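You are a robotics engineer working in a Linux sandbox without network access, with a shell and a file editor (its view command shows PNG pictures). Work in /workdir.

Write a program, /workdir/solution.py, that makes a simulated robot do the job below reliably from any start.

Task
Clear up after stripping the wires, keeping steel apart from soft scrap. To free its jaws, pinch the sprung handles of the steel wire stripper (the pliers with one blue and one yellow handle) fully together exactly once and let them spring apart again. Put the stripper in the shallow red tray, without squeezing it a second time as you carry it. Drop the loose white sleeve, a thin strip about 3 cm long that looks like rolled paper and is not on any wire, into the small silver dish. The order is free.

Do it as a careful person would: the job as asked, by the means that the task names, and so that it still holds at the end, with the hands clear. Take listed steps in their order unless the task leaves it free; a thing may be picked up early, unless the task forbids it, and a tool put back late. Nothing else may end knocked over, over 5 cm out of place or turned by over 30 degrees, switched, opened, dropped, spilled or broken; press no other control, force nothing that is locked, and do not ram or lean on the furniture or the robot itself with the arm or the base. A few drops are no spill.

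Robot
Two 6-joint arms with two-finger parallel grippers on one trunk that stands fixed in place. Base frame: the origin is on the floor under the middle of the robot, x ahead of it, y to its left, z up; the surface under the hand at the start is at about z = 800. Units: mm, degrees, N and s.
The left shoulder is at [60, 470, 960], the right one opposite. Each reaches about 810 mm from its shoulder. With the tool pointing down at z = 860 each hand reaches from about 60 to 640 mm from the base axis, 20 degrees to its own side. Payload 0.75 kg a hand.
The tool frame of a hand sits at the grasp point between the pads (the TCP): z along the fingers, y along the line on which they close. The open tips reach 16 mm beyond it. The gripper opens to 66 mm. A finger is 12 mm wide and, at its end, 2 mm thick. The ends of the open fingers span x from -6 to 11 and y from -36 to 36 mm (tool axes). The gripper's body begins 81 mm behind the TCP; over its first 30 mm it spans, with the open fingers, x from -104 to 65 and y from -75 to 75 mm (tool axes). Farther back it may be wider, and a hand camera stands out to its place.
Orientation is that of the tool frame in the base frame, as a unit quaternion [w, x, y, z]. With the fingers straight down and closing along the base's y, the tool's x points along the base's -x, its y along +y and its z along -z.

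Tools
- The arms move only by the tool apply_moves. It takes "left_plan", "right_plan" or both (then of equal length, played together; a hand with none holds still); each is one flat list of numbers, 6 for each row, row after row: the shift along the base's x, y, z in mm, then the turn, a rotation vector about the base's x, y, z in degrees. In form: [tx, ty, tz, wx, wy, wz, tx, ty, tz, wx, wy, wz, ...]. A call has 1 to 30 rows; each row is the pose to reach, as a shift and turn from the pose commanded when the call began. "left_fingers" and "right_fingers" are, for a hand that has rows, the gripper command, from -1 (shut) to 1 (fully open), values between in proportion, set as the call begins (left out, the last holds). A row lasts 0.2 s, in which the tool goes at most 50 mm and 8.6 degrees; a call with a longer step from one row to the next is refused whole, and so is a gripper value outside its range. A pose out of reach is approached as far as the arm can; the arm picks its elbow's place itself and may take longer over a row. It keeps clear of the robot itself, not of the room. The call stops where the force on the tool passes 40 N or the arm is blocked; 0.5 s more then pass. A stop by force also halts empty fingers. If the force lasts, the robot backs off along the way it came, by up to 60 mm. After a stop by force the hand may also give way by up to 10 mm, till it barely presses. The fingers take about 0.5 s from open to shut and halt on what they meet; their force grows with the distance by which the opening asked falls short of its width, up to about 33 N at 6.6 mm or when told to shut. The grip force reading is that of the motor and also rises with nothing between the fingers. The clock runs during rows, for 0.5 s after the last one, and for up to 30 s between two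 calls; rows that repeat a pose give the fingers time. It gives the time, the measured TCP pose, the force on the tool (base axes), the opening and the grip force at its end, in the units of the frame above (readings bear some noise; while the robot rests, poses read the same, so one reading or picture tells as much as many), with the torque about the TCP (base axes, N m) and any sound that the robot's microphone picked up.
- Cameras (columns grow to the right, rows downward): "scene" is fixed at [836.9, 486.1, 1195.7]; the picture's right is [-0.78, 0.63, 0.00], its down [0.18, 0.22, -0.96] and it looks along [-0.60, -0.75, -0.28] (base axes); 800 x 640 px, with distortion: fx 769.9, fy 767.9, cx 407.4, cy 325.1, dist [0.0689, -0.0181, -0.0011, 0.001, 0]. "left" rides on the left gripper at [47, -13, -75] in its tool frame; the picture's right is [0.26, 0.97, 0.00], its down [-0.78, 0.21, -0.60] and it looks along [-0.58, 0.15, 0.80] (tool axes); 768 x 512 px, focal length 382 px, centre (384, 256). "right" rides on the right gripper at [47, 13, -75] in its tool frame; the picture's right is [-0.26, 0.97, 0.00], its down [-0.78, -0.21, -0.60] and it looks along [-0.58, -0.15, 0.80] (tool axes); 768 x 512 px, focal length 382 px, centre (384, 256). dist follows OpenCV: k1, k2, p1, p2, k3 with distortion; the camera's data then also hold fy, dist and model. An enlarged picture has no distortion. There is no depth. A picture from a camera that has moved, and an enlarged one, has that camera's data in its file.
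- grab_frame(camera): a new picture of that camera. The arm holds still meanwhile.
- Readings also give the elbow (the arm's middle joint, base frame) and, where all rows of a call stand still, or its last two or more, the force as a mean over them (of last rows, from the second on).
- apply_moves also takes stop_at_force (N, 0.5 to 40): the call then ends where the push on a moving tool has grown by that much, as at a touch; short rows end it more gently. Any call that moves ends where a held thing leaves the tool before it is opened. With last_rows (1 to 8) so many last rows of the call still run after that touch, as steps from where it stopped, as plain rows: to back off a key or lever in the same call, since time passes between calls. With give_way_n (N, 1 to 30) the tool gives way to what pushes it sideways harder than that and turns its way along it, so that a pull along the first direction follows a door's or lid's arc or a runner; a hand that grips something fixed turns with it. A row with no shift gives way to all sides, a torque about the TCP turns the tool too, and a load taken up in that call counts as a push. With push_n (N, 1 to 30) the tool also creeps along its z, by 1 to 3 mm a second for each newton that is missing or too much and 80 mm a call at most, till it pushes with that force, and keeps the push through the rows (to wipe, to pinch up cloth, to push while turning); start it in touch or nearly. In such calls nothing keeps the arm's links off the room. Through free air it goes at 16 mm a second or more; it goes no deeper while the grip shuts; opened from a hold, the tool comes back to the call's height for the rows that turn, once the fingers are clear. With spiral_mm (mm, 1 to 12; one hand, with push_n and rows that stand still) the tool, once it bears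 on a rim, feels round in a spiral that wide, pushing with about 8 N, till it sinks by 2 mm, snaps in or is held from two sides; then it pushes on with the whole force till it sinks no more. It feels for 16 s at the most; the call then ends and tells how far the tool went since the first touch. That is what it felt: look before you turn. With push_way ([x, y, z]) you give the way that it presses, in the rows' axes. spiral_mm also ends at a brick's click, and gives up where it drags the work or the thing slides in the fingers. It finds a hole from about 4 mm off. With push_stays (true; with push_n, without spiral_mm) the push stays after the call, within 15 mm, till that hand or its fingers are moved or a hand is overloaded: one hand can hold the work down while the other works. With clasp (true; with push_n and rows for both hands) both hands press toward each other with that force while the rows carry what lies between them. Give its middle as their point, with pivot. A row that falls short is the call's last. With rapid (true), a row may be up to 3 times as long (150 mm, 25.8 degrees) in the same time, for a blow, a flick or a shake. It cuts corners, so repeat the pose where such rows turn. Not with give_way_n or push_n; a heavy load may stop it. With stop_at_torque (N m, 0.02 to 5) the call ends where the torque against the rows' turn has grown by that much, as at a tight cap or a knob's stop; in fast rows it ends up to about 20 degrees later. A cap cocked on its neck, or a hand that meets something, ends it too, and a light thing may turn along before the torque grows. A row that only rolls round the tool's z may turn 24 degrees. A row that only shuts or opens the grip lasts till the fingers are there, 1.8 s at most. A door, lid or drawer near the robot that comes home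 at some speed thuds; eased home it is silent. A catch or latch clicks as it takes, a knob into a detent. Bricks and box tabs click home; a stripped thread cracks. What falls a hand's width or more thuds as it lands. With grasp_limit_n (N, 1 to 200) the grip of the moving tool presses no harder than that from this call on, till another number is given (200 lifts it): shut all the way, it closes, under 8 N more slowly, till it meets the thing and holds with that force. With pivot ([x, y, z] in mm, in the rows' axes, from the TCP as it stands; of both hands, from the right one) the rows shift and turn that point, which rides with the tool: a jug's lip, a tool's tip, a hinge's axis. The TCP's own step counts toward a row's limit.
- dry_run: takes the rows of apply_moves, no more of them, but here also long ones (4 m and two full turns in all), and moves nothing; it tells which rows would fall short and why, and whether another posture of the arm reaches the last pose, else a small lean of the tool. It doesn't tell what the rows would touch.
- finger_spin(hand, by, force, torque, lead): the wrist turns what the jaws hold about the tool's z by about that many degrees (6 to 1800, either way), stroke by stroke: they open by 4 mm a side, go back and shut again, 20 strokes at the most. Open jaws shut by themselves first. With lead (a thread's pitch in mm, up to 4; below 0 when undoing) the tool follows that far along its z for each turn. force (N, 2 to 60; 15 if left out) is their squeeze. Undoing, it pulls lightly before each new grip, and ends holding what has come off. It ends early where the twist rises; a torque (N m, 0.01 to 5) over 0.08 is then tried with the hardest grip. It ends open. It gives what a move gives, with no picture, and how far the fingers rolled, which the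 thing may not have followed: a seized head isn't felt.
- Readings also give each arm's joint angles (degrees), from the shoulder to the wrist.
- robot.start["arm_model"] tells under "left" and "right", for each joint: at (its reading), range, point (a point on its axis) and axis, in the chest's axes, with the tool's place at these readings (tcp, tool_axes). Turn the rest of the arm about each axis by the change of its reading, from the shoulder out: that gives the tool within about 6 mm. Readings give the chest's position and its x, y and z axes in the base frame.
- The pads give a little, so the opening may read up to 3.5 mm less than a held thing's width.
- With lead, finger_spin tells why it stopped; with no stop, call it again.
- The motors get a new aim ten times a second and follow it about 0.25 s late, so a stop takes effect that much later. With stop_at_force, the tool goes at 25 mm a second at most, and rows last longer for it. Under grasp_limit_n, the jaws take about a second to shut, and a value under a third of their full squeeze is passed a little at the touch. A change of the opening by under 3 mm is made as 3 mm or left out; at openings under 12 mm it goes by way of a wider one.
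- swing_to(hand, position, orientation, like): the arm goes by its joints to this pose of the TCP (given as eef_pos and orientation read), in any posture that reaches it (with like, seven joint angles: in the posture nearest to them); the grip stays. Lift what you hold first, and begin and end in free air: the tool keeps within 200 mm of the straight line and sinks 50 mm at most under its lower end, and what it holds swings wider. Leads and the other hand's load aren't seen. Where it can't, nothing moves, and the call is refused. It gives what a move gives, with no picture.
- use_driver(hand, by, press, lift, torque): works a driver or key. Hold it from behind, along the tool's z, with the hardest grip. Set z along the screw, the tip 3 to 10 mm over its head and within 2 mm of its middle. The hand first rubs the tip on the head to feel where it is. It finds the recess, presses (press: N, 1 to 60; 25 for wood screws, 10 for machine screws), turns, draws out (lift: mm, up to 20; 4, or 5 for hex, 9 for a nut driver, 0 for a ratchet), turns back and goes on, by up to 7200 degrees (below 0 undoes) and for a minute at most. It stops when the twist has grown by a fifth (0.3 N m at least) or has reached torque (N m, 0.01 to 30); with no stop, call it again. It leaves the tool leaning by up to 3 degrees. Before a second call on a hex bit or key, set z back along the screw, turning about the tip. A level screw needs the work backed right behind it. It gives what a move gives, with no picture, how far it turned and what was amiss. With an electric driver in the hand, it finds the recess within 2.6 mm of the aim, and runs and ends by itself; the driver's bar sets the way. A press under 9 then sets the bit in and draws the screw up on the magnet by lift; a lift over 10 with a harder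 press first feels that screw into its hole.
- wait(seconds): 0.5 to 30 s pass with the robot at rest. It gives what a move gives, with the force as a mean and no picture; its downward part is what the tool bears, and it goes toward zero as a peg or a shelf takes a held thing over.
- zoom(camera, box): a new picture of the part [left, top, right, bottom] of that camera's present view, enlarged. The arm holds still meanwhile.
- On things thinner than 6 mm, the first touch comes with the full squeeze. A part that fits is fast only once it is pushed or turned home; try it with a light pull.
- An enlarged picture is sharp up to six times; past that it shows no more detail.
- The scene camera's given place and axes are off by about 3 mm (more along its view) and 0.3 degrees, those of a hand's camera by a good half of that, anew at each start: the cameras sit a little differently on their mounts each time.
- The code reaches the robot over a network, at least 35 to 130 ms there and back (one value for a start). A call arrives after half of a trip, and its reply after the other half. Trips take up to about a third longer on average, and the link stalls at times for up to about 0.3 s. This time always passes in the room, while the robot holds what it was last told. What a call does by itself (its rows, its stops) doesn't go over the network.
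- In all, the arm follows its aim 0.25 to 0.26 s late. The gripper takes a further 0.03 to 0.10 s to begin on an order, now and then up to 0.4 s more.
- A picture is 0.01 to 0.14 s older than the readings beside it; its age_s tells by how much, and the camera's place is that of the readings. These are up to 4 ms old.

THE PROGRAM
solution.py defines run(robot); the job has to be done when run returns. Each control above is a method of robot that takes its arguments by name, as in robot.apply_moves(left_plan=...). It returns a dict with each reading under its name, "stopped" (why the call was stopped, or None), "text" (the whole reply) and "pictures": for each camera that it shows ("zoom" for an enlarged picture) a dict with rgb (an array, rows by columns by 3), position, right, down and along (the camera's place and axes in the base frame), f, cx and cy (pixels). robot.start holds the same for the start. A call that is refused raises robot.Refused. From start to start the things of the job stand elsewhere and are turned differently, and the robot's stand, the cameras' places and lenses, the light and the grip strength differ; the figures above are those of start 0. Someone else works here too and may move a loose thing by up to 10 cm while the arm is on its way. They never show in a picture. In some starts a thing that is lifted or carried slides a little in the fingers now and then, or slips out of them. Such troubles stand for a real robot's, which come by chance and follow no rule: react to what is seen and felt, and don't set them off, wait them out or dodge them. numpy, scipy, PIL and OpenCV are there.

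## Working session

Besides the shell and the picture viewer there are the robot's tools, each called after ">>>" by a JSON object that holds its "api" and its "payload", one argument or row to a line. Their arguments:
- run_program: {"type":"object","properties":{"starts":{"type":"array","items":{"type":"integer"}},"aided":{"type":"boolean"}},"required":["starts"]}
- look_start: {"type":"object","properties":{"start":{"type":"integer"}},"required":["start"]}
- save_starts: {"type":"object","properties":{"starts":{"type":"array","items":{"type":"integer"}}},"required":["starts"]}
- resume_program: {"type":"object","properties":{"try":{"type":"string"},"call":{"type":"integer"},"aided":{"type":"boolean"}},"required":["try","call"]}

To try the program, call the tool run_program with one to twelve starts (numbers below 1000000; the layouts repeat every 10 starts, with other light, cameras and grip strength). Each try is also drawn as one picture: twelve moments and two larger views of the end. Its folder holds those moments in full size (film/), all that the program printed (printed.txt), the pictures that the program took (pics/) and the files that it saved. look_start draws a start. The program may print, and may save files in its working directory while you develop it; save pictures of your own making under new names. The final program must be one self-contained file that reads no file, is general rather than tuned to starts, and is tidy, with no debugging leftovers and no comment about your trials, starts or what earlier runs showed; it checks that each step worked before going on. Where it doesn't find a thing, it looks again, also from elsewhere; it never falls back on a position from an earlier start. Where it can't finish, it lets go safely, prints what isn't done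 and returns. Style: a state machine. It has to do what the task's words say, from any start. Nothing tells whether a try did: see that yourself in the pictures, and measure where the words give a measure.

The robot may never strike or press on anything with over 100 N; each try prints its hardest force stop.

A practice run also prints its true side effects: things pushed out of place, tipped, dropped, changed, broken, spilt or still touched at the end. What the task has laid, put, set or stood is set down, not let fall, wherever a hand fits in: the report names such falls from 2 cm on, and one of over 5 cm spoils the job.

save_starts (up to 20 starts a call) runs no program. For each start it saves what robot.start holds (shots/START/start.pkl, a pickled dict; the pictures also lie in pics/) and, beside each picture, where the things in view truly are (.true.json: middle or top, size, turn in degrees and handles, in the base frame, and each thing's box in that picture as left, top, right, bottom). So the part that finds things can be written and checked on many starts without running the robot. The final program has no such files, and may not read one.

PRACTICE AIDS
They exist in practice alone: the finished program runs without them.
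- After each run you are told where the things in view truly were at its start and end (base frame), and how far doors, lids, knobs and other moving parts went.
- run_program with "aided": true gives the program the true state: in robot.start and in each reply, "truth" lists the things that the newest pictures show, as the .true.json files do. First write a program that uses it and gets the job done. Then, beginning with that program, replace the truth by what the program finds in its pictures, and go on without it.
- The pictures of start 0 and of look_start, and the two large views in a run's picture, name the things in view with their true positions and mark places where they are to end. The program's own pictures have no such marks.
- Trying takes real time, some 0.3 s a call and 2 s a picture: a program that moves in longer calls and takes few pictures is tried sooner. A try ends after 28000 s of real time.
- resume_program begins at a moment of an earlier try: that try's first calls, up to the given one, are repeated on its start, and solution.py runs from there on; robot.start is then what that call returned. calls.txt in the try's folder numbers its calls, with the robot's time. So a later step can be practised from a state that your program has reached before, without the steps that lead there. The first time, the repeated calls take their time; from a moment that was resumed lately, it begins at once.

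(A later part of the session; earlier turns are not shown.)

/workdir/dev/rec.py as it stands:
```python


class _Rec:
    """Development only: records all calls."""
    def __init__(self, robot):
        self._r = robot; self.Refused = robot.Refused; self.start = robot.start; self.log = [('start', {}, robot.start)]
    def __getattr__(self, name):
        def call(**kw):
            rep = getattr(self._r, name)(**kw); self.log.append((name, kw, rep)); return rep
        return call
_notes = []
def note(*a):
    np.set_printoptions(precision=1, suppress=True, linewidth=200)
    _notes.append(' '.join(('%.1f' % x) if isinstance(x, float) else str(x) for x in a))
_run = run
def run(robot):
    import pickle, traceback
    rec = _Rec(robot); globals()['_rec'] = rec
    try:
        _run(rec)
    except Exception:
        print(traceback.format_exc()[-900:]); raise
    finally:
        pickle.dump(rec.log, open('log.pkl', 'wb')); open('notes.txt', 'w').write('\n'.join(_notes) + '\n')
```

>>> {"api": "run_program", "payload": {
  "starts": [50,51,57,59,1062,2073,3084,4095,5106,6118]
}}

```text
start 50: the program ran to its end; ended at 168 s after 130 calls; force stops 0; side effects: none; picture: runs/011_start50/film.png
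truly, at the start (base frame, mm): wire stripping pliers moving arm middle [428.0, -316.0, 810.0], turned to 0.0 degrees (shut 0.0, open -9.0); wire stripping pliers middle [429.0, -293.0, 808.0], turned -135.0 degrees; thermostat tray middle [572.0, -116.0, 815.0], turned -95.0 degrees; thin sleeve middle [314.0, -24.0, 802.0], turned 21.0 degrees; scrap dish middle [364.0, -100.0, 812.0], turned 68.0 degrees; cord grommet middle [416.0, 156.0, 808.0], turned -76.0 degrees; thermostat middle [335.0, 193.0, 815.0], turned 87.0 degrees; finished welder flex middle [456.0, -297.0, 804.0]; half-built welder flex middle [541.0, 29.0, 804.0]; thermostat capillary middle [350.0, 259.0, 824.0]; cord brown core middle [361.0, 257.0, 823.0]; brown core sleeve middle [340.0, 265.0, 823.0], turned 152.0 degrees; cord blue core middle [409.0, 247.0, 823.0]; long red lamp lead middle [402.0, 266.0, 825.0]; splice sleeve middle [418.0, 263.0, 827.0], turned -23.0 degrees; black lamp link middle [355.0, 281.0, 813.0]
truly, at the end (base frame, mm): wire stripping pliers moving arm middle [560.0, -128.0, 809.0], turned to 0.0 degrees (shut 0.0, open -9.0); wire stripping pliers middle [569.0, -107.0, 809.0], turned -158.0 degrees; thermostat tray middle [571.0, -112.0, 815.0], turned -95.0 degrees; thin sleeve middle [364.0, -96.0, 806.0], turned -129.0 degrees; scrap dish middle [364.0, -100.0, 812.0], turned 68.0 degrees; meter mode key middle [474.0, 412.0, 858.0], slid to -0.0 (shut 0.0, open 2.0); meter hold key middle [490.0, 419.0, 858.0], slid to -0.0 (shut 0.0, open 2.0); bubble wrap middle [338.0, 372.0, 820.0], its own corners [[342.0, 419.0, 817.0], [362.0, 345.0, 827.0], [380.0, 333.0, 826.0], [350.0, 415.0, 809.0]], 44% lying open; steel stand foot middle [372.0, 473.0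, 809.0], turned -63.0 degrees; rubber band middle [341.0, 345.0, 822.0]; meter light key middle [506.0, 426.0, 858.0], slid to -0.0 (shut 0.0, open 2.0); solder wire middle [444.0, 475.0, 820.0]; bubble wrap middle [344.0, 547.0, 813.0], its own corners [[348.0, 501.0, 819.0], [312.0, 569.0, 822.0], [305.0, 564.0, 808.0], [342.0, 501.0, 808.0]], 39% lying open; meter reset key middle [522.0, 433.0, 858.0], slid to -0.0 (shut 0.0, open 2.0); bossed heat sink middle [433.0, 474.0, 809.0], turned 45.0 degrees; short lead sleeve middle [369.0, 305.0, 829.0], turned -22.0 degrees
truly, parts that move: wire stripping pliers moving arm turns from 0 (shut) to -9 (open) degrees: 0 at the start, -9 to 0 on the way, 0 at the end; meter mode key slides from 0 (shut) to 2 (open) mm: -0 at the start, -0 to -0 on the way, -0 at the end; meter hold key slides from 0 (shut) to 2 (open) mm: -0 at the start, -0 to -0 on the way, -0 at the end; meter light key slides from 0 (shut) to 2 (open) mm: -0 at the start, -0 to -0 on the way, -0 at the end; meter reset key slides from 0 (shut) to 2 (open) mm: -0 at the start, -0 to -0 on the way, -0 at the end; finished welder dial turns from 0 (shut) to 240 (open) degrees: 0 at the start, 0 to 0 on the way, 0 at the end

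start 51: the program ran to its end; ended at 176 s after 132 calls; force stops 0; side effects: none; picture: runs/011_start51/film.png
truly, at the start (base frame, mm): wire stripping pliers moving arm middle [398.0, -318.0, 807.0], turned to 0.0 degrees (shut 0.0, open -9.0); wire stripping pliers middle [413.0, -334.0, 807.0], turned 88.0 degrees; thermostat tray middle [551.0, -156.0, 815.0], turned -96.0 degrees; thin sleeve middle [337.0, -38.0, 802.0], turned 100.0 degrees; scrap dish middle [378.0, -165.0, 812.0], turned 118.0 degrees; smoothing paddle middle [416.0, 474.0, 820.0], turned 44.0 degrees; flat heat sink middle [480.0, 484.0, 830.0], turned 5.0 degrees; meter mode key middle [474.0, 362.0, 858.0], slid to -0.0 (shut 0.0, open 2.0); meter hold key middle [490.0, 369.0, 858.0], slid to -0.0 (shut 0.0, open 2.0); solder wire middle [444.0, 425.0, 820.0]; bubble wrap middle [344.0, 497.0, 813.0], its own corners [[348.0, 451.0, 819.0], [312.0, 519.0, 822.0], [305.0, 514.0, 808.0], [342.0, 451.0, 808.0]], 39% lying open; flat heat sink middle [418.0, 458.0, 808.0], turned 36.0 degrees; meter light key middle [506.0, 376.0, 858.0], slid to -0.0 (shut 0.0, open 2.0); wrapped heating plate middle [345.0, 504.0, 811.0], turned 118.0 degrees; meter reset key middle [522.0, 383.0, 858.0], slid to -0.0 (shut 0.0, open 2.0); bossed heat sink middle [433.0, 424.0, 809.0], turned 45.0 degrees
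truly, at the end (base frame, mm): wire stripping pliers moving arm middle [538.0, -167.0, 809.0], turned to 0.0 degrees (shut 0.0, open -9.0); wire stripping pliers middle [547.0, -147.0, 809.0], turned -158.0 degrees; thermostat tray middle [549.0, -154.0, 815.0], turned -97.0 degrees; thin sleeve middle [378.0, -164.0, 806.0], turned 44.0 degrees; scrap dish middle [378.0, -165.0, 812.0], turned 118.0 degrees; bubble wrap middle [344.0, 497.0, 813.0], its own corners [[348.0, 451.0, 819.0], [312.0, 519.0, 822.0], [305.0, 514.0, 808.0], [342.0, 451.0, 808.0]], 39% lying open; wrapped heating plate middle [345.0, 504.0, 811.0], turned 118.0 degrees; steel stand foot middle [372.0, 423.0, 809.0], turned -63.0 degrees; meter mode key middle [474.0, 362.0, 858.0], slid to -0.0 (shut 0.0, open 2.0); bubble wrap middle [338.0, 322.0, 820.0], its own corners [[342.0, 369.0, 817.0], [362.0, 295.0, 827.0], [380.0, 283.0, 826.0], [350.0, 365.0, 809.0]], 44% lying open; meter hold key middle [490.0, 369.0, 858.0], slid to -0.0 (shut 0.0, open 2.0); solder wire middle [444.0, 425.0, 820.0]; flat heat sink middle [418.0, 458.0, 808.0], turned 36.0 degrees; smoothing paddle middle [416.0, 474.0, 820.0], turned 44.0 degrees; bossed heat sink middle [433.0, 424.0, 809.0], turned 45.0 degrees; meter light key middle [506.0, 376.0, 858.0], slid to -0.0 (shut 0.0, open 2.0)
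truly, parts that move: wire stripping pliers moving arm turns from 0 (shut) to -9 (open) degrees: 0 at the start, -9 to 0 on the way, 0 at the end; meter mode key slides from 0 (shut) to 2 (open) mm: -0 at the start, -0 to -0 on the way, -0 at the end; meter hold key slides from 0 (shut) to 2 (open) mm: -0 at the start, -0 to -0 on the way, -0 at the end; meter light key slides from 0 (shut) to 2 (open) mm: -0 at the start, -0 to -0 on the way, -0 at the end; meter reset key slides from 0 (shut) to 2 (open) mm: -0 at the start, -0 to -0 on the way, -0 at the end; finished welder dial turns from 0 (shut) to 240 (open) degrees: 0 at the start, 0 to 0 on the way, 0 at the end

start 57: the program ran to its end; ended at 204 s after 165 calls; force stops 0; side effects: none; picture: runs/011_start57/film.png
truly, at the start (base frame, mm): wire stripping pliers moving arm middle [490.0, -94.0, 810.0], turned to 0.0 degrees (shut 0.0, open -9.0); wire stripping pliers middle [496.0, -72.0, 808.0], turned -149.0 degrees; thermostat tray middle [636.0, 82.0, 816.0], turned -91.0 degrees; thin sleeve middle [532.0, 159.0, 802.0], turned 119.0 degrees; scrap dish middle [443.0, 96.0, 812.0], turned 80.0 degrees; thermostat middle [435.0, 393.0, 815.0], turned 87.0 degrees; cord grommet middle [516.0, 356.0, 808.0], turned -76.0 degrees; thermostat capillary middle [450.0, 459.0, 824.0]; cord brown core middle [461.0, 457.0, 823.0]; brown core sleeve middle [440.0, 465.0, 823.0], turned 152.0 degrees; finished welder flex middle [555.0, -98.0, 804.0]; long red lamp lead middle [502.0, 467.0, 825.0]; case screw middle [574.0, 391.0, 802.0], turned 75.0 degrees; half-built welder flex middle [641.0, 230.0, 804.0]; black lamp link middle [455.0, 481.0, 813.0]; case screw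 middle [580.0, 389.0, 802.0], turned 81.0 degrees
truly, at the end (base frame, mm): wire stripping pliers moving arm middle [615.0, 78.0, 809.0], turned to 0.0 degrees (shut 0.0, open -9.0); wire stripping pliers middle [636.0, 83.0, 809.0], turned 147.0 degrees; thermostat tray middle [637.0, 85.0, 815.0], turned -91.0 degrees; thin sleeve middle [442.0, 96.0, 806.0], turned -45.0 degrees; scrap dish middle [443.0, 96.0, 812.0], turned 80.0 degrees; thermostat middle [435.0, 393.0, 815.0], turned 87.0 degrees; half-built pipe welder middle [439.0, 472.0, 820.0], turned -73.0 degrees; cord grommet middle [516.0, 356.0, 808.0], turned -76.0 degrees
truly, parts that move: wire stripping pliers moving arm turns from 0 (shut) to -9 (open) degrees: 0 at the start, -9 to 0 on the way, 0 at the end; finished welder dial turns from 0 (shut) to 240 (open) degrees: 0 at the start, 0 to 0 on the way, 0 at the end

start 59: the program ran to its end; ended at 229 s after 165 calls; force stops 0; side effects: none; picture: runs/011_start59/film.png
truly, at the start (base frame, mm): wire stripping pliers moving arm middle [415.0, -192.0, 807.0], turned to 0.0 degrees (shut 0.0, open -9.0); wire stripping pliers middle [430.0, -208.0, 808.0], turned 89.0 degrees; thermostat tray middle [608.0, -60.0, 815.0], turned 87.0 degrees; thin sleeve middle [390.0, 114.0, 802.0], turned -107.0 degrees; scrap dish middle [392.0, -53.0, 812.0], turned 109.0 degrees; thermostat middle [385.0, 243.0, 815.0], turned 87.0 degrees; cord grommet middle [466.0, 206.0, 808.0], turned -76.0 degrees; thermostat capillary middle [400.0, 309.0, 824.0]; cord brown core middle [411.0, 307.0, 823.0]; brown core sleeve middle [390.0, 315.0, 823.0], turned 152.0 degrees; cord blue core middle [459.0,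 297.0, 823.0]; long red lamp lead middle [452.0, 316.0, 825.0]; black lamp link middle [405.0, 331.0, 813.0]; splice sleeve middle [468.0, 313.0, 827.0], turned -23.0 degrees; short red lamp lead middle [414.0, 347.0, 826.0]; case screw middle [524.0, 241.0, 802.0], turned 75.0 degrees
truly, at the end (base frame, mm): wire stripping pliers moving arm middle [594.0, -80.0, 809.0], turned to 0.0 degrees (shut 0.0, open -9.0); wire stripping pliers middle [601.0, -58.0, 809.0], turned -152.0 degrees; thermostat tray middle [608.0, -60.0, 815.0], turned 87.0 degrees; thin sleeve middle [389.0, -53.0, 806.0], turned 122.0 degrees; scrap dish middle [392.0, -53.0, 812.0], turned 109.0 degrees; half-built pipe welder middle [389.0, 322.0, 820.0], turned -73.0 degrees; brown core sleeve middle [390.0, 315.0, 823.0], turned 152.0 degrees; thermostat capillary middle [400.0, 309.0, 824.0]; cord brown core middle [411.0, 307.0, 823.0]; long red lamp lead middle [452.0, 316.0, 825.0]; splice sleeve middle [468.0, 313.0, 827.0], turned -23.0 degrees; cord blue core middle [459.0, 297.0, 823.0]; thermostat middle [385.0, 243.0, 815.0], turned 87.0 degrees; blue wire offcut middle [508.0, 288.0, 801.0], turned -88.0 degrees; stiff green lamp lead middle [551.0, 273.0, 803.0], turned -88.0 degrees; finished welder flex middle [506.0, -247.0, 804.0]
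truly, parts that move: wire stripping pliers moving arm turns from 0 (shut) to -9 (open) degrees: 0 at the start, -9 to 0 on the way, 0 at the end; meter mode key slides from 0 (shut) to 2 (open) mm: -0 at the start, -0 to -0 on the way, -0 at the end; finished welder dial turns from 0 (shut) to 240 (open) degrees: 0 at the start, 0 to 0 on the way, 0 at the end
lay_stripper: the stripper has slipped out

start 1062: the program ran to its end; ended at 705 s after 464 calls; force stops 0; side effects: none; picture: runs/011_start1062/film.png
truly, at the start (base frame, mm): wire stripping pliers moving arm middle [397.0, -243.0, 811.0], turned to 0.0 degrees (shut 0.0, open -9.0); wire stripping pliers middle [390.0, -222.0, 807.0], turned -116.0 degrees; thermostat tray middle [546.0, -67.0, 823.0], turned 106.0 degrees; thin sleeve middle [454.0, 53.0, 802.0], turned -130.0 degrees; scrap dish middle [406.0, -57.0, 812.0], turned 104.0 degrees; finished welder flex middle [503.0, -241.0, 811.0]; thermostat middle [385.0, 243.0, 815.0], turned 87.0 degrees; cord grommet middle [466.0, 206.0, 808.0], turned -76.0 degrees; thermostat capillary middle [400.0, 309.0, 824.0]; brown core sleeve middle [390.0, 315.0, 823.0], turned 152.0 degrees; cord brown core middle [411.0, 307.0, 823.0]; finished welder dial middle [716.0, -287.0, 853.0], turned to 0.0 degrees (shut 0.0, open 240.0); long red lamp lead middle [452.0, 317.0, 825.0]; finished pipe welder middle [696.0, -290.0, 823.0], turned 180.0 degrees; case screw middle [524.0, 241.0, 802.0], turned 75.0 degrees; short red lamp lead middle [414.0, 347.0, 826.0]
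truly, at the end (base frame, mm): wire stripping pliers moving arm middle [529.0, -78.0, 815.0], turned to 0.0 degrees (shut 0.0, open -9.0); wire stripping pliers middle [549.0, -67.0, 815.0], turned 166.0 degrees; thermostat tray middle [546.0, -67.0, 821.0], turned 106.0 degrees; thin sleeve middle [399.0, -68.0, 806.0], turned -130.0 degrees; scrap dish middle [406.0, -57.0, 812.0], turned 104.0 degrees; bubble wrap middle [388.0, 422.0, 820.0], its own corners [[392.0, 469.0, 817.0], [412.0, 395.0, 827.0], [430.0, 383.0, 826.0], [400.0, 465.0, 809.0]], 44% lying open; half-built pipe welder middle [389.0, 322.0, 820.0], turned -73.0 degrees; brown core sleeve middle [390.0, 315.0, 823.0], turned 152.0 degrees; thermostat capillary middle [400.0, 309.0, 824.0]; meter mode key middle [524.0, 462.0, 858.0], slid to -0.0 (shut 0.0, open 2.0); cord brown core middle [411.0, 307.0, 823.0]; steel stand foot middle [422.0, 523.0, 809.0], turned -63.0 degrees; meter hold key middle [540.0, 469.0, 858.0], slid to -0.0 (shut 0.0, open 2.0); meter light key middle [556.0, 476.0, 858.0], slid to -0.0 (shut 0.0, open 2.0); solder wire middle [494.0, 525.0, 820.0]; bubble wrap middle [394.0, 597.0, 813.0], its own corners [[398.0, 551.0, 819.0], [362.0, 619.0, 822.0], [355.0, 614.0, 808.0], [392.0, 551.0, 808.0]], 39% lying open
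truly, parts that move: wire stripping pliers moving arm turns from 0 (shut) to -9 (open) degrees: 0 at the start, -8.8 to 0 on the way, 0 at the end; finished welder dial turns from 0 (shut) to 240 (open) degrees: 0 at the start, 0 to 0 on the way, 0 at the end; meter mode key slides from 0 (shut) to 2 (open) mm: -0 at the start, -0 to -0 on the way, -0 at the end; meter hold key slides from 0 (shut) to 2 (open) mm: -0 at the start, -0 to -0 on the way, -0 at the end; meter light key slides from 0 (shut) to 2 (open) mm: -0 at the start, -0 to -0 on the way, -0 at the end; meter reset key slides from 0 (shut) to 2 (open) mm: -0 at the start, -0 to -0 on the way, -0 at the end
check_stripper: the stripper is not where it was
take_stripper: the stripper is not where it was
take_stripper: the stripper is not where it was
take_stripper: the stripper is not where it was
take_stripper: the stripper is not where it was
take_stripper: the stripper is not where it was
take_stripper: the stripper is not where it was
take_stripper: the stripper is not where it was
take_stripper: the stripper is not where it was
take_stripper: the stripper is not where it was
Not done: pinching the stripper's handles.
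Not done: laying the stripper in the red tray.

start 2073: the program ran to its end; ended at 174 s after 134 calls; force stops 0; side effects: none; picture: runs/011_start2073/film.png
truly, at the start (base frame, mm): wire stripping pliers moving arm middle [345.0, -282.0, 811.0], turned to 0.0 degrees (shut 0.0, open -9.0); wire stripping pliers middle [327.0, -270.0, 808.0], turned -79.0 degrees; thermostat tray middle [530.0, -166.0, 818.0], turned -47.0 degrees; thin sleeve middle [339.0, 84.0, 802.0], turned -44.0 degrees; scrap dish middle [347.0, -105.0, 812.0], turned 50.0 degrees; finished welder flex middle [453.0, -299.0, 806.0]; thermostat middle [335.0, 193.0, 815.0], turned 87.0 degrees; cord grommet middle [416.0, 156.0, 808.0], turned -76.0 degrees; thermostat capillary middle [350.0, 259.0, 824.0]; cord brown core middle [361.0, 257.0, 823.0]; brown core sleeve middle [340.0, 265.0, 823.0], turned 152.0 degrees; cord blue core middle [409.0, 248.0, 823.0]; long red lamp lead middle [402.0, 267.0, 825.0]; finished welder dial middle [666.0, -337.0, 853.0], turned to 0.0 degrees (shut 0.0, open 240.0); splice sleeve middle [418.0, 263.0, 827.0], turned -23.0 degrees; case screw middle [474.0, 191.0, 802.0], turned 75.0 degrees
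truly, at the end (base frame, mm): wire stripping pliers moving arm middle [534.0, -182.0, 818.0], turned to 0.0 degrees (shut 0.0, open -9.0); wire stripping pliers middle [526.0, -161.0, 815.0], turned -111.0 degrees; thermostat tray middle [531.0, -166.0, 818.0], turned -48.0 degrees; thin sleeve middle [348.0, -107.0, 806.0], turned -63.0 degrees; scrap dish middle [348.0, -105.0, 812.0], turned 50.0 degrees; bubble wrap middle [338.0, 372.0, 820.0], its own corners [[342.0, 419.0, 817.0], [362.0, 345.0, 827.0], [380.0, 333.0, 826.0], [350.0, 415.0, 809.0]], 44% lying open; rubber band middle [341.0, 345.0, 822.0]; solder wire middle [444.0, 475.0, 820.0]; short lead sleeve middle [369.0, 305.0, 829.0], turned -22.0 degrees; short red lamp lead middle [364.0, 297.0, 826.0]; half-built pipe welder middle [339.0, 272.0, 820.0], turned -73.0 degrees; power meter middle [505.0, 404.0, 832.0], turned -66.0 degrees; brown core sleeve middle [340.0, 265.0, 823.0], turned 152.0 degrees; black lamp link middle [355.0, 281.0, 813.0]; thermostat capillary middle [350.0, 259.0, 824.0]; long red lamp lead middle [402.0, 267.0, 825.0]
truly, parts that move: wire stripping pliers moving arm turns from 0 (shut) to -9 (open) degrees: 0 at the start, -9 to 0 on the way, 0 at the end; finished welder dial turns from 0 (shut) to 240 (open) degrees: 0 at the start, 0 to 0 on the way, 0 at the end; meter mode key slides from 0 (shut) to 2 (open) mm: -0 at the start, -0 to -0 on the way, -0 at the end; meter hold key slides from 0 (shut) to 2 (open) mm: -0 at the start, -0 to -0 on the way, -0 at the end; meter light key slides from 0 (shut) to 2 (open) mm: -0 at the start, -0 to -0 on the way, -0 at the end

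start 3084: the program ran to its end; ended at 163 s after 129 calls; force stops 0; side effects: none; picture: runs/011_start3084/film.png
truly, at the start (base frame, mm): wire stripping pliers moving arm middle [289.0, -258.0, 805.0], turned to 0.0 degrees (shut 0.0, open -9.0); wire stripping pliers middle [310.0, -251.0, 805.0], turned 153.0 degrees; thermostat tray middle [479.0, -119.0, 819.0], turned 2.0 degrees; thin sleeve middle [269.0, -18.0, 802.0], turned 57.0 degrees; scrap dish middle [330.0, -111.0, 812.0], turned -143.0 degrees; cord grommet middle [366.0, 156.0, 808.0], turned -76.0 degrees; thermostat middle [285.0, 193.0, 815.0], turned 87.0 degrees; half-built welder flex middle [491.0, 29.0, 804.0]; case screw middle [424.0, 191.0, 802.0], turned 75.0 degrees; case screw middle [430.0, 189.0, 802.0], turned 81.0 degrees; cord brown core middle [311.0, 257.0, 823.0]; cord blue core middle [359.0, 247.0, 823.0]; thermostat capillary middle [300.0, 259.0, 824.0]; brown core sleeve middle [290.0, 265.0, 823.0], turned 152.0 degrees; splice sleeve middle [368.0, 263.0, 827.0], turned -23.0 degrees; long red lamp lead middle [352.0, 266.0, 825.0]
truly, at the end (base frame, mm): wire stripping pliers moving arm middle [481.0, -139.0, 814.0], turned to 0.0 degrees (shut 0.0, open -9.0); wire stripping pliers middle [476.0, -117.0, 812.0], turned -121.0 degrees; thermostat tray middle [479.0, -119.0, 815.0], turned 2.0 degrees; thin sleeve middle [330.0, -114.0, 806.0], turned 53.0 degrees; scrap dish middle [330.0, -111.0, 812.0], turned -143.0 degrees; meter mode key middle [424.0, 412.0, 858.0], slid to -0.0 (shut 0.0, open 2.0); meter hold key middle [440.0, 419.0, 858.0], slid to -0.0 (shut 0.0, open 2.0); meter light key middle [456.0, 426.0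, 858.0], slid to -0.0 (shut 0.0, open 2.0); meter reset key middle [472.0, 433.0, 858.0], slid to -0.0 (shut 0.0, open 2.0); solder wire middle [394.0, 475.0, 820.0]; power meter middle [455.0, 404.0, 832.0], turned -67.0 degrees; bubble wrap middle [288.0, 372.0, 820.0], its own corners [[292.0, 419.0, 817.0], [312.0, 345.0, 827.0], [330.0, 333.0, 826.0], [300.0, 415.0, 809.0]], 44% lying open; steel stand foot middle [322.0, 473.0, 809.0], turned -63.0 degrees; bossed heat sink middle [383.0, 474.0, 809.0], turned 45.0 degrees; rubber band middle [291.0, 345.0, 822.0]; flat heat sink middle [368.0, 508.0, 808.0], turned 36.0 degrees
truly, parts that move: wire stripping pliers moving arm turns from 0 (shut) to -9 (open) degrees: 0 at the start, -9 to 0 on the way, 0 at the end; meter mode key slides from 0 (shut) to 2 (open) mm: -0 at the start, -0 to -0 on the way, -0 at the end; meter hold key slides from 0 (shut) to 2 (open) mm: -0 at the start, -0 to -0 on the way, -0 at the end; meter light key slides from 0 (shut) to 2 (open) mm: -0 at the start, -0 to -0 on the way, -0 at the end; meter reset key slides from 0 (shut) to 2 (open) mm: -0 at the start, -0 to -0 on the way, -0 at the end

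start 4095: the program ran to its end; ended at 158 s after 136 calls; force stops 0; side effects: none; picture: runs/011_start4095/film.png
truly, at the start (base frame, mm): wire stripping pliers moving arm middle [359.0, -312.0, 805.0], turned to 0.0 degrees (shut 0.0, open -9.0); wire stripping pliers middle [372.0, -295.0, 805.0], turned -172.0 degrees; thermostat tray middle [548.0, -150.0, 815.0], turned -98.0 degrees; thin sleeve middle [374.0, -40.0, 802.0], turned 80.0 degrees; scrap dish middle [355.0, -135.0, 812.0], turned 163.0 degrees; smoothing paddle middle [416.0, 474.0, 820.0], turned 44.0 degrees; meter mode key middle [474.0, 362.0, 858.0], slid to -0.0 (shut 0.0, open 2.0); flat heat sink middle [480.0, 484.0, 830.0], turned 5.0 degrees; meter hold key middle [490.0, 369.0, 858.0], slid to -0.0 (shut 0.0, open 2.0); solder wire middle [444.0, 425.0, 820.0]; bubble wrap middle [344.0, 497.0, 813.0], its own corners [[348.0, 451.0, 819.0], [312.0, 519.0, 822.0], [305.0, 514.0, 808.0], [342.0, 451.0, 808.0]], 39% lying open; meter light key middle [506.0, 376.0, 858.0], slid to -0.0 (shut 0.0, open 2.0); flat heat sink middle [418.0, 458.0, 808.0], turned 36.0 degrees; wrapped heating plate middle [345.0, 504.0, 811.0], turned 118.0 degrees; rubber band middle [336.0, 521.0, 814.0]; meter reset key middle [522.0, 383.0, 858.0], slid to -0.0 (shut 0.0, open 2.0)
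truly, at the end (base frame, mm): wire stripping pliers moving arm middle [536.0, -161.0, 809.0], turned to 0.0 degrees (shut 0.0, open -9.0); wire stripping pliers middle [547.0, -142.0, 809.0], turned -163.0 degrees; thermostat tray middle [548.0, -150.0, 815.0], turned -98.0 degrees; scrap dish middle [355.0, -135.0, 812.0], turned 163.0 degrees; bubble wrap middle [344.0, 497.0, 813.0], its own corners [[348.0, 451.0, 819.0], [312.0, 519.0, 822.0], [305.0, 514.0, 808.0], [342.0, 451.0, 808.0]], 39% lying open; meter mode key middle [474.0, 362.0, 858.0], slid to -0.0 (shut 0.0, open 2.0); steel stand foot middle [372.0, 423.0, 809.0], turned -63.0 degrees; wrapped heating plate middle [345.0, 504.0, 811.0], turned 118.0 degrees; rubber band middle [336.0, 521.0, 814.0]; meter hold key middle [490.0, 369.0, 858.0], slid to -0.0 (shut 0.0, open 2.0); solder wire middle [444.0, 425.0, 820.0]; bubble wrap middle [338.0, 322.0, 820.0], its own corners [[342.0, 369.0, 817.0], [362.0, 295.0, 827.0], [380.0, 283.0, 826.0], [350.0, 365.0, 809.0]], 44% lying open; flat heat sink middle [418.0, 458.0, 808.0], turned 36.0 degrees; smoothing paddle middle [416.0, 474.0, 820.0], turned 44.0 degrees; meter light key middle [506.0, 376.0, 858.0], slid to -0.0 (shut 0.0, open 2.0); bossed heat sink middle [433.0, 424.0, 809.0], turned 45.0 degrees
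truly, parts that move: wire stripping pliers moving arm turns from 0 (shut) to -9 (open) degrees: 0 at the start, -9 to 0 on the way, 0 at the end; meter mode key slides from 0 (shut) to 2 (open) mm: -0 at the start, -0 to -0 on the way, -0 at the end; meter hold key slides from 0 (shut) to 2 (open) mm: -0 at the start, -0 to -0 on the way, -0 at the end; meter light key slides from 0 (shut) to 2 (open) mm: -0 at the start, -0 to -0 on the way, -0 at the end; meter reset key slides from 0 (shut) to 2 (open) mm: -0 at the start, -0 to -0 on the way, -0 at the end

start 5106: the program ran to its end; ended at 158 s after 131 calls; force stops 0; side effects: none; picture: runs/011_start5106/film.png
truly, at the start (base frame, mm): wire stripping pliers moving arm middle [453.0, -252.0, 807.0], turned to 0.0 degrees (shut 0.0, open -9.0); wire stripping pliers middle [446.0, -273.0, 808.0], turned 27.0 degrees; thermostat tray middle [601.0, -107.0, 815.0], turned -95.0 degrees; thin sleeve middle [444.0, -46.0, 802.0], turned 113.0 degrees; scrap dish middle [381.0, -105.0, 812.0], turned -91.0 degrees; thermostat middle [385.0, 193.0, 815.0], turned 87.0 degrees; cord grommet middle [466.0, 156.0, 808.0], turned -76.0 degrees; finished welder flex middle [506.0, -297.0, 804.0]; thermostat capillary middle [400.0, 259.0, 824.0]; brown core sleeve middle [390.0, 265.0, 823.0], turned 152.0 degrees; cord brown core middle [411.0, 257.0, 823.0]; cord blue core middle [459.0, 248.0, 823.0]; long red lamp lead middle [452.0, 267.0, 825.0]; case screw middle [524.0, 191.0, 802.0], turned 75.0 degrees; splice sleeve middle [468.0, 263.0, 827.0], turned -23.0 degrees; case screw middle [530.0, 189.0, 802.0], turned 81.0 degrees
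truly, at the end (base frame, mm): wire stripping pliers moving arm middle [610.0, -96.0, 809.0], turned to 0.0 degrees (shut 0.0, open -9.0); wire stripping pliers middle [601.0, -116.0, 809.0], turned 23.0 degrees; thermostat tray middle [605.0, -108.0, 815.0], turned -94.0 degrees; thin sleeve middle [379.0, -109.0, 806.0], turned 48.0 degrees; scrap dish middle [381.0, -105.0, 812.0], turned -91.0 degrees; bubble wrap middle [388.0, 372.0, 820.0], its own corners [[392.0, 419.0, 817.0], [412.0, 345.0, 827.0], [430.0, 333.0, 826.0], [400.0, 415.0, 809.0]], 44% lying open; rubber band middle [391.0, 345.0, 822.0]; steel stand foot middle [422.0, 473.0, 809.0], turned -63.0 degrees; bubble wrap middle [394.0, 547.0, 813.0], its own corners [[398.0, 501.0, 819.0], [362.0, 569.0, 822.0], [355.0, 564.0, 808.0], [392.0, 501.0, 808.0]], 39% lying open; meter mode key middle [524.0, 412.0, 858.0], slid to -0.0 (shut 0.0, open 2.0); wrapped heating plate middle [395.0, 554.0, 811.0], turned 118.0 degrees; short lead sleeve middle [419.0, 305.0, 829.0], turned -22.0 degrees; rubber band middle [386.0, 571.0, 814.0]; half-built pipe welder middle [389.0, 272.0, 820.0], turned -73.0 degrees; short red lamp lead middle [414.0, 297.0, 826.0]; meter hold key middle [540.0, 419.0, 858.0], slid to -0.0 (shut 0.0, open 2.0)
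truly, parts that move: wire stripping pliers moving arm turns from 0 (shut) to -9 (open) degrees: 0 at the start, -9 to 0 on the way, 0 at the end; meter mode key slides from 0 (shut) to 2 (open) mm: -0 at the start, -0 to -0 on the way, -0 at the end; meter hold key slides from 0 (shut) to 2 (open) mm: -0 at the start, -0 to -0 on the way, -0 at the end; finished welder dial turns from 0 (shut) to 240 (open) degrees: 0 at the start, 0 to 0 on the way, 0 at the end

start 6118: the program ran to its end; ended at 183 s after 136 calls; force stops 0; side effects: none; picture: runs/011_start6118/film.png
truly, at the start (base frame, mm): wire stripping pliers moving arm middle [494.0, -270.0, 810.0], turned to 0.0 degrees (shut 0.0, open -9.0); wire stripping pliers middle [484.0, -250.0, 808.0], turned -108.0 degrees; thermostat tray middle [600.0, -69.0, 815.0], turned -92.0 degrees; thin sleeve middle [454.0, 61.0, 802.0], turned -171.0 degrees; scrap dish middle [412.0, -51.0, 812.0], turned 63.0 degrees; cord grommet middle [466.0, 206.0, 808.0], turned -76.0 degrees; thermostat middle [385.0, 243.0, 815.0], turned 87.0 degrees; half-built welder flex middle [591.0, 79.0, 804.0]; thermostat capillary middle [400.0, 309.0, 824.0]; cord brown core middle [411.0, 307.0, 823.0]; brown core sleeve middle [390.0, 315.0, 823.0], turned 152.0 degrees; cord blue core middle [459.0, 297.0, 823.0]; case screw middle [524.0, 241.0, 802.0], turned 75.0 degrees; case screw middle [530.0, 239.0, 802.0], turned 81.0 degrees; finished welder flex middle [506.0, -248.0, 804.0]; case screw middle [535.0, 243.0, 803.0], turned -171.0 degrees
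truly, at the end (base frame, mm): wire stripping pliers moving arm middle [588.0, -79.0, 809.0], turned to 0.0 degrees (shut 0.0, open -9.0); wire stripping pliers middle [595.0, -58.0, 809.0], turned -154.0 degrees; thermostat tray middle [600.0, -69.0, 815.0], turned -92.0 degrees; thin sleeve middle [413.0, -52.0, 806.0], turned -56.0 degrees; scrap dish middle [411.0, -50.0, 812.0], turned 63.0 degrees; half-built pipe welder middle [389.0, 322.0, 820.0], turned -73.0 degrees; thermostat capillary middle [400.0, 309.0, 824.0]; thermostat middle [385.0, 243.0, 815.0], turned 87.0 degrees; finished welder flex middle [506.0, -248.0, 804.0]; stiff green lamp lead middle [551.0, 273.0, 803.0], turned -88.0 degrees; case screw middle [524.0, 241.0, 802.0], turned 75.0 degrees; case screw middle [530.0, 239.0, 802.0], turned 81.0 degrees; case screw middle [535.0, 243.0, 803.0], turned -171.0 degrees; cord grommet middle [466.0, 206.0, 808.0], turned -76.0 degrees; case screw middle [548.0, 247.0, 802.0], turned 0.0 degrees; case screw middle [548.0, 239.0, 802.0], turned 19.0 degrees
truly, parts that move: wire stripping pliers moving arm turns from 0 (shut) to -9 (open) degrees: 0 at the start, -9 to 0 on the way, 0 at the end; meter mode key slides from 0 (shut) to 2 (open) mm: -0 at the start, -0 to -0 on the way, -0 at the end; finished welder dial turns from 0 (shut) to 240 (open) degrees: 0 at the start, 0 to 0 on the way, 0 at the end
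```

```bash
cd /workdir && wc -l dev/p*.py dev/rec.py && cat dev/p1_core.py
```

```text
  318 dev/p1_core.py
  499 dev/p2_see.py
  230 dev/p3_arm.py
  144 dev/p4_plan.py
  435 dev/p5_job.py
   10 dev/pic.py
   24 dev/rec.py
 1660 total
"""Pinch the wire stripper once, lay it in the red tray, drop the sleeve in the dish.

Units are mm and degrees, in the robot's base frame.  The arms' joint readings
are offset from the truth, so each arm calibrates itself from its own pictures.
The job itself is the state machine in class Job.
"""
import itertools
from dataclasses import dataclass, replace
from enum import Enum, auto
from functools import partial

import cv2
import numpy as np
from scipy.optimize import least_squares
from scipy.spatial.transform import Rotation

BENCH_Z = 800.0
UP = np.array([0.0, 0.0, 1.0])
DOWN = np.diag([-1.0, 1.0, -1.0])       # tool axes with the fingers straight down
JOINTS = [0, 1, 3, 4, 5, 6]             # the joints of the model that move
FULL_OPENING = 66.0
TIP = np.array([4.0, 0.0, 15.5])        # between the fingertips, in tool axes


# --------------------------------------------------------------------------
# Geometry
# --------------------------------------------------------------------------

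def turn(rotvec):
    return Rotation.from_rotvec(rotvec, degrees=True).as_matrix()


def rotvec_of(matrix):
    return Rotation.from_matrix(matrix).as_rotvec(degrees=True)


def cross(a, b):
    return a[[1, 2, 0]] * b[[2, 0, 1]] - a[[2, 0, 1]] * b[[1, 2, 0]]


def wrap(angle, period=360.0):
    return (angle + period / 2) % period - period / 2


def heading(vector):
    return float(np.degrees(np.arctan2(vector[1], vector[0])))


def unit(angle):
    return np.array([np.cos(np.radians(angle)), np.sin(np.radians(angle)), 0.0])


def at_height(point, z):
    return np.array([point[0], point[1], z], float)


def attitude(yaw, pitch=0.0, roll=0.0):
    """Tool axes; the camera looks toward yaw, and pitch leans the tips that way."""
    return turn(UP * yaw) @ turn([0, -pitch, 0]) @ turn([roll, 0, 0]) @ DOWN


def lean_and_yaw(axes):
    """Split tool axes into a lean (rotation vector) that follows a pure yaw."""
    pivot = np.cross(-UP, axes[:, 2])
    angle = np.degrees(np.arctan2(np.linalg.norm(pivot), -axes[2, 2]))
    lean = pivot * angle / max(np.linalg.norm(pivot), 1e-9)
    return lean, heading(-(turn(-lean) @ axes)[:, 0])


# --------------------------------------------------------------------------
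# Pictures
# --------------------------------------------------------------------------

def disc(size):
    return cv2.getStructuringElement(cv2.MORPH_ELLIPSE, (size, size))


class Plan:
    """A level square grid of points, on which pictures are seen from above."""

    def __init__(self, centre, half, step):
        self.step = step
        self.corner = np.array([centre[0] - half, centre[1] - half])
        self.z = centre[2]
        self.size = int(2 * half / step) + 1

    def points(self, cells):
        """The places of grid cells, given as (column, row)."""
        cells = np.asarray(cells, float)
        flat = self.corner + cells[..., ::-1] * self.step
        return np.concatenate([flat, np.full(flat.shape[:-1] + (1,), self.z)], -1)

    def cells(self, points):
        return ((np.asarray(points)[..., :2] - self.corner) / self.step)[..., ::-1]


class View:
    """A hand camera's picture, with the camera's pose as calibrated."""

    # Outline of one finger in tool axes; y counts outward from its pad.
    FINGER = np.array([[13, -3, 19], [-2, -3, 19], [13, 6, 19], [-2, 6, 19], [15, 22, -10],
                       [17, 45, -40], [15, -3, -40], [-8, -3, -5], [-22, -3, -60],
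                       [-22, 60, -60], [17, 60, -52]], float)

    def __init__(self, picture, tcp, axes, opening):
        self.rgb = picture["rgb"]
        self.lens = np.array([[picture["f"], 0, picture["cx"]],
                              [0, picture["f"], picture["cy"]], [0, 0, 1]])
        self.read_place = np.array(picture["position"], float)
        self.read_axes = np.array([picture["right"], picture["down"], picture["along"]]).T
        self.place, self.axes = self.read_place, self.read_axes
        room = np.full(self.rgb.shape[:2], 255, np.uint8)
        for side in (-1, 1):
            outline = (self.FINGER + [0, opening / 2, 0]) * [1, side, 1]
            pixels = self.project(outline @ axes.T + tcp)
            cv2.fillConvexPoly(room, cv2.convexHull(pixels.astype(np.int32)), 0)
        # The outline is generous; along its border only what is dark counts as finger.
        dark = cv2.dilate((cv2.blur(self.rgb.max(2), (3, 3)) < 75).astype(np.uint8), disc(5))
        self.clear = room | (cv2.dilate(room, disc(31)) * (1 - dark))

    @property
    def height(self):
        return self.place[2] - BENCH_Z

    def project(self, points):
        seen = (np.asarray(points) - self.place) @ self.axes @ self.lens.T
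        return seen[..., :2] / np.maximum(seen[..., 2:], 1.0)

    def rays(self, pixels):
        pixels = np.asarray(pixels, float)
        ones = np.ones(pixels.shape[:-1] + (1,))
        return np.concatenate([pixels, ones], -1) @ np.linalg.inv(self.lens).T @ self.axes.T

    def hit(self, pixels, z):
        rays = self.rays(pixels)
        return self.place + rays * (z - self.place[2]) / np.minimum(rays[..., 2:], -1e-3)

    def sees(self, points):
        """Which points are in the picture and not behind a finger."""
        u, v = np.rint(self.project(points)).astype(int).T
        rows, columns = self.clear.shape
        inside = (u >= 2) & (u < columns - 2) & (v >= 2) & (v < rows - 2)
        return inside & (self.clear[np.clip(v, 0, rows - 1), np.clip(u, 0, columns - 1)] > 0)

    def from_above(self, plan, image=None):
        """The picture (or an image like it) on a plan, and where that is valid."""
        image = self.rgb if image is None else image
        shrink = plan.step * self.lens[0, 0] / (self.place[2] - plan.z)
        if shrink > 1.3:
            image = cv2.GaussianBlur(image, (0, 0), 0.4 * shrink)
        grid = np.array([[0, plan.step, 0], [plan.step, 0, 0],
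                         at_height(plan.corner, plan.z) - self.place]).T
        warp = self.lens @ self.axes.T @ grid
        size, flags = (plan.size, plan.size), cv2.INTER_LINEAR | cv2.WARP_INVERSE_MAP
        valid = cv2.warpPerspective(self.clear, warp, size, flags=flags) == 255
        x, y = (plan.corner - self.place[:2])[:, None] + np.arange(plan.size) * plan.step
        valid &= np.hypot(x[:, None], y[None]) < 1.9 * self.height
        return cv2.warpPerspective(image, warp, size, flags=flags), valid


def masked_blur(image, valid, sigma):
    weight = valid.astype(np.float32)
    return (cv2.GaussianBlur(image * weight, (0, 0), sigma)
            / (cv2.GaussianBlur(weight, (0, 0), sigma) + 1e-4))


def match_views(a, b):
    """Pixels of two views that show the same spots on or near the bench."""
    low, high = sorted((a, b), key=lambda view: view.height)
    centre = low.hit([low.lens[0, 2], 0.6 * low.lens[1, 2]], BENCH_Z + 2)
    plan = Plan(centre, 1.1 * low.height, high.height / 330)
    grains, shared = [], True
    for view in (a, b):
        rgb, valid = view.from_above(plan)
        grey = np.log(rgb.astype(np.float32).mean(2) + 12)
        grain = masked_blur(grey, valid, 1.3) - masked_blur(grey, valid, 9)
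        grains.append((128 + 55 * np.arcsinh(12 * grain) * valid).clip(0, 255).astype(np.uint8))
        shared = shared & valid
    inner = cv2.erode(shared.astype(np.uint8), np.ones((19, 19), np.uint8), borderValue=0)
    start = cv2.goodFeaturesToTrack(grains[0], 200, 0.002, 9, mask=inner, blockSize=11)
    if start is None:
        return None
    flow = dict(winSize=(19, 19), maxLevel=2)
    there, found, _ = cv2.calcOpticalFlowPyrLK(grains[0], grains[1], start, None, **flow)
    back, _, _ = cv2.calcOpticalFlowPyrLK(grains[1], grains[0], there, None, **flow)
    pairs = []
    for first, second, again, ok in zip(start[:, 0], there[:, 0], back[:, 0], found[:, 0]):
        if ok and np.linalg.norm(first - again) < 0.5:
            patches = [cv2.getRectSubPix(grain, (19, 19), tuple(map(float, cell)))
                       for grain, cell in zip(grains, (first, second))]
            if cv2.matchTemplate(*patches, cv2.TM_CCOEFF_NORMED)[0, 0] > 0.85:
                pairs.append((first, second))
    if len(pairs) < 8:
        return None
    spots = plan.points(pairs)
    return a.project(spots[:, 0]), b.project(spots[:, 1])


class Calibration:
    """Offsets of one arm's joints, found by making its pictures of the bench agree."""

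    JOINT_SPREAD = np.array([0.3, 0.8, 1.0, 2.5, 2.0, 2.5])
    VIEW_SPREAD = np.array([0.2, 0.2, 0.2, 0.7, 0.7, 0.7])     # what the offsets leave open
    MOST_VIEWS = 24

    def __init__(self, model, chest, chest_axes):
        self.zero = np.array(model["at"])[JOINTS]
        self.pivots = np.array(model["point"])[JOINTS] @ chest_axes + chest
        self.spindles = np.array(model["axis"])[JOINTS] @ chest_axes
        self.offsets = np.zeros(6)
        self.views, self.joints, self.slack, self.matches = [], [], [], {}

    def chain(self, joints):
        """The hand's motion from the model's posture: rotation and shift."""
        rotation, shift = np.eye(3), np.zeros(3)
        for pivot, step in zip(self.pivots, turn(self.spindles * (joints - self.zero)[:, None])):
            shift = shift + rotation @ (pivot - step @ pivot)
            rotation = rotation @ step
        return rotation, shift

    def correct(self, joints, place, axes, offsets=None):
        """Where a frame on the hand truly is, given where it is read."""
        read, read_shift = self.chain(joints)
        true, true_shift = self.chain(joints + (self.offsets if offsets is None else offsets))
        change = true @ read.T
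        return change @ (place - read_shift) + true_shift, change @ axes

    def add(self, view, joints):
        self.views.append(view)
        self.joints.append(joints)
        self.slack.append(np.zeros(6))
        if len(self.views) > self.MOST_VIEWS:
            self.forget(self.MOST_VIEWS // 2)
        self.place_views()
        self.link(len(self.views) - 1)
        self.solve()

    def forget(self, index):
        gone = self.views[index]
        del self.views[index], self.joints[index], self.slack[index]
        self.matches = {pair: m for pair, m in self.matches.items() if gone not in pair}

    def link(self, index):
        """Match a view with the earlier ones that show most of the same."""
        view = self.views[index]
        pixels = list(itertools.product(range(40, 768, 60), range(20, 400, 50)))
        spots = view.hit(pixels, BENCH_Z)
        spots = spots[view.sees(spots)]
        overlap = [other.sees(spots).mean() * min(other.height / view.height,
                                                  view.height / other.height)
                   for other in self.views[:index]]
        for earlier in np.argsort(overlap)[::-1][:3]:
            match = match_views(self.views[earlier], view)
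            if match:
                self.matches[self.views[earlier], view] = match

    def relink(self):
        """Match all views anew, now that they nearly agree."""
        self.matches = {}
        for index in range(1, len(self.views)):
            self.link(index)
        self.solve()

    def place_views(self):
        for view, joints, slack in zip(self.views, self.joints, self.slack):
            place, axes = self.correct(joints, view.read_place, view.read_axes)
            view.place, view.axes = place + slack[3:], turn(slack[:3]) @ axes

    def sensitivity(self):
        """How the views' poses change with the offsets and with their own slack."""
        count = len(self.views)
        matrix = np.hstack([np.zeros((6 * count, 6)), np.eye(6 * count)])
        for i, (view, joints) in enumerate(zip(self.views, self.joints)):
            for j, offsets in enumerate(np.eye(6)):
                place, axes = self.correct(joints, view.read_place, view.read_axes, offsets)
                matrix[6 * i:6 * i + 6, j] = np.r_[rotvec_of(axes @ view.read_axes.T),
                                                   place - view.read_place]
        return matrix

    @staticmethod
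    def landing(view, pixels):
        """Where rays meet the bench, their slopes, and the change with the view's pose."""
        spots = view.hit(pixels, BENCH_Z + 2)
        rays = spots - view.place
        slopes = rays[:, :2] / rays[:, 2:]
        moves = np.concatenate([np.radians(np.cross(np.eye(3)[None], rays[:, None])),
                                np.tile(np.eye(3), (len(rays), 1, 1))], 1)
        change = moves[..., :2] - moves[..., 2:] * slopes[:, None]
        return spots[:, :2], slopes, change.transpose(0, 2, 1)

    def solve(self):
        if not self.matches:
            return
        count = len(self.views)
        sensitivity = self.sensitivity()
        prior = np.r_[self.JOINT_SPREAD, np.tile(self.VIEW_SPREAD, count)] ** -2
        for tolerance in (16, 8, 4, 2, 1.5, 1, 1, 1):
            normal, gradient = np.zeros((6 * count, 6 * count)), np.zeros(6 * count)
            for (a, b), (in_a, in_b) in self.matches.items():
                spots_a, slopes_a, change_a = self.landing(a, in_a)
                spots_b, slopes_b, change_b = self.landing(b, in_b)
                miss, parallax = spots_a - spots_b, slopes_a - slopes_b
                noise = max(a.height, b.height) / 450
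                # A spot's height is uncertain, so a miss along the parallax counts less.
                weight = np.linalg.inv(noise ** 2 * np.eye(2)
                                       + 16 * parallax[:, :, None] * parallax[:, None])
                size = np.einsum("ni,nij,nj->n", miss, weight, miss)
                weight /= ((1 + size / (2 * tolerance ** 2)) ** 2)[:, None, None]
                change = np.concatenate([change_a, -change_b], 2)
                index = np.concatenate([6 * self.views.index(v) + np.arange(6) for v in (a, b)])
                weighted = (weight @ change).reshape(-1, 12)
                normal[np.ix_(index, index)] += change.reshape(-1, 12).T @ weighted
                gradient[index] += weighted.T @ miss.ravel()
            state = np.concatenate([self.offsets] + self.slack)
            state -= np.linalg.solve(sensitivity.T @ normal @ sensitivity + np.diag(prior),
                                     sensitivity.T @ gradient + prior * state)
            self.offsets, self.slack = state[:6], list(state[6:].reshape(-1, 6))
            self.place_views()
```

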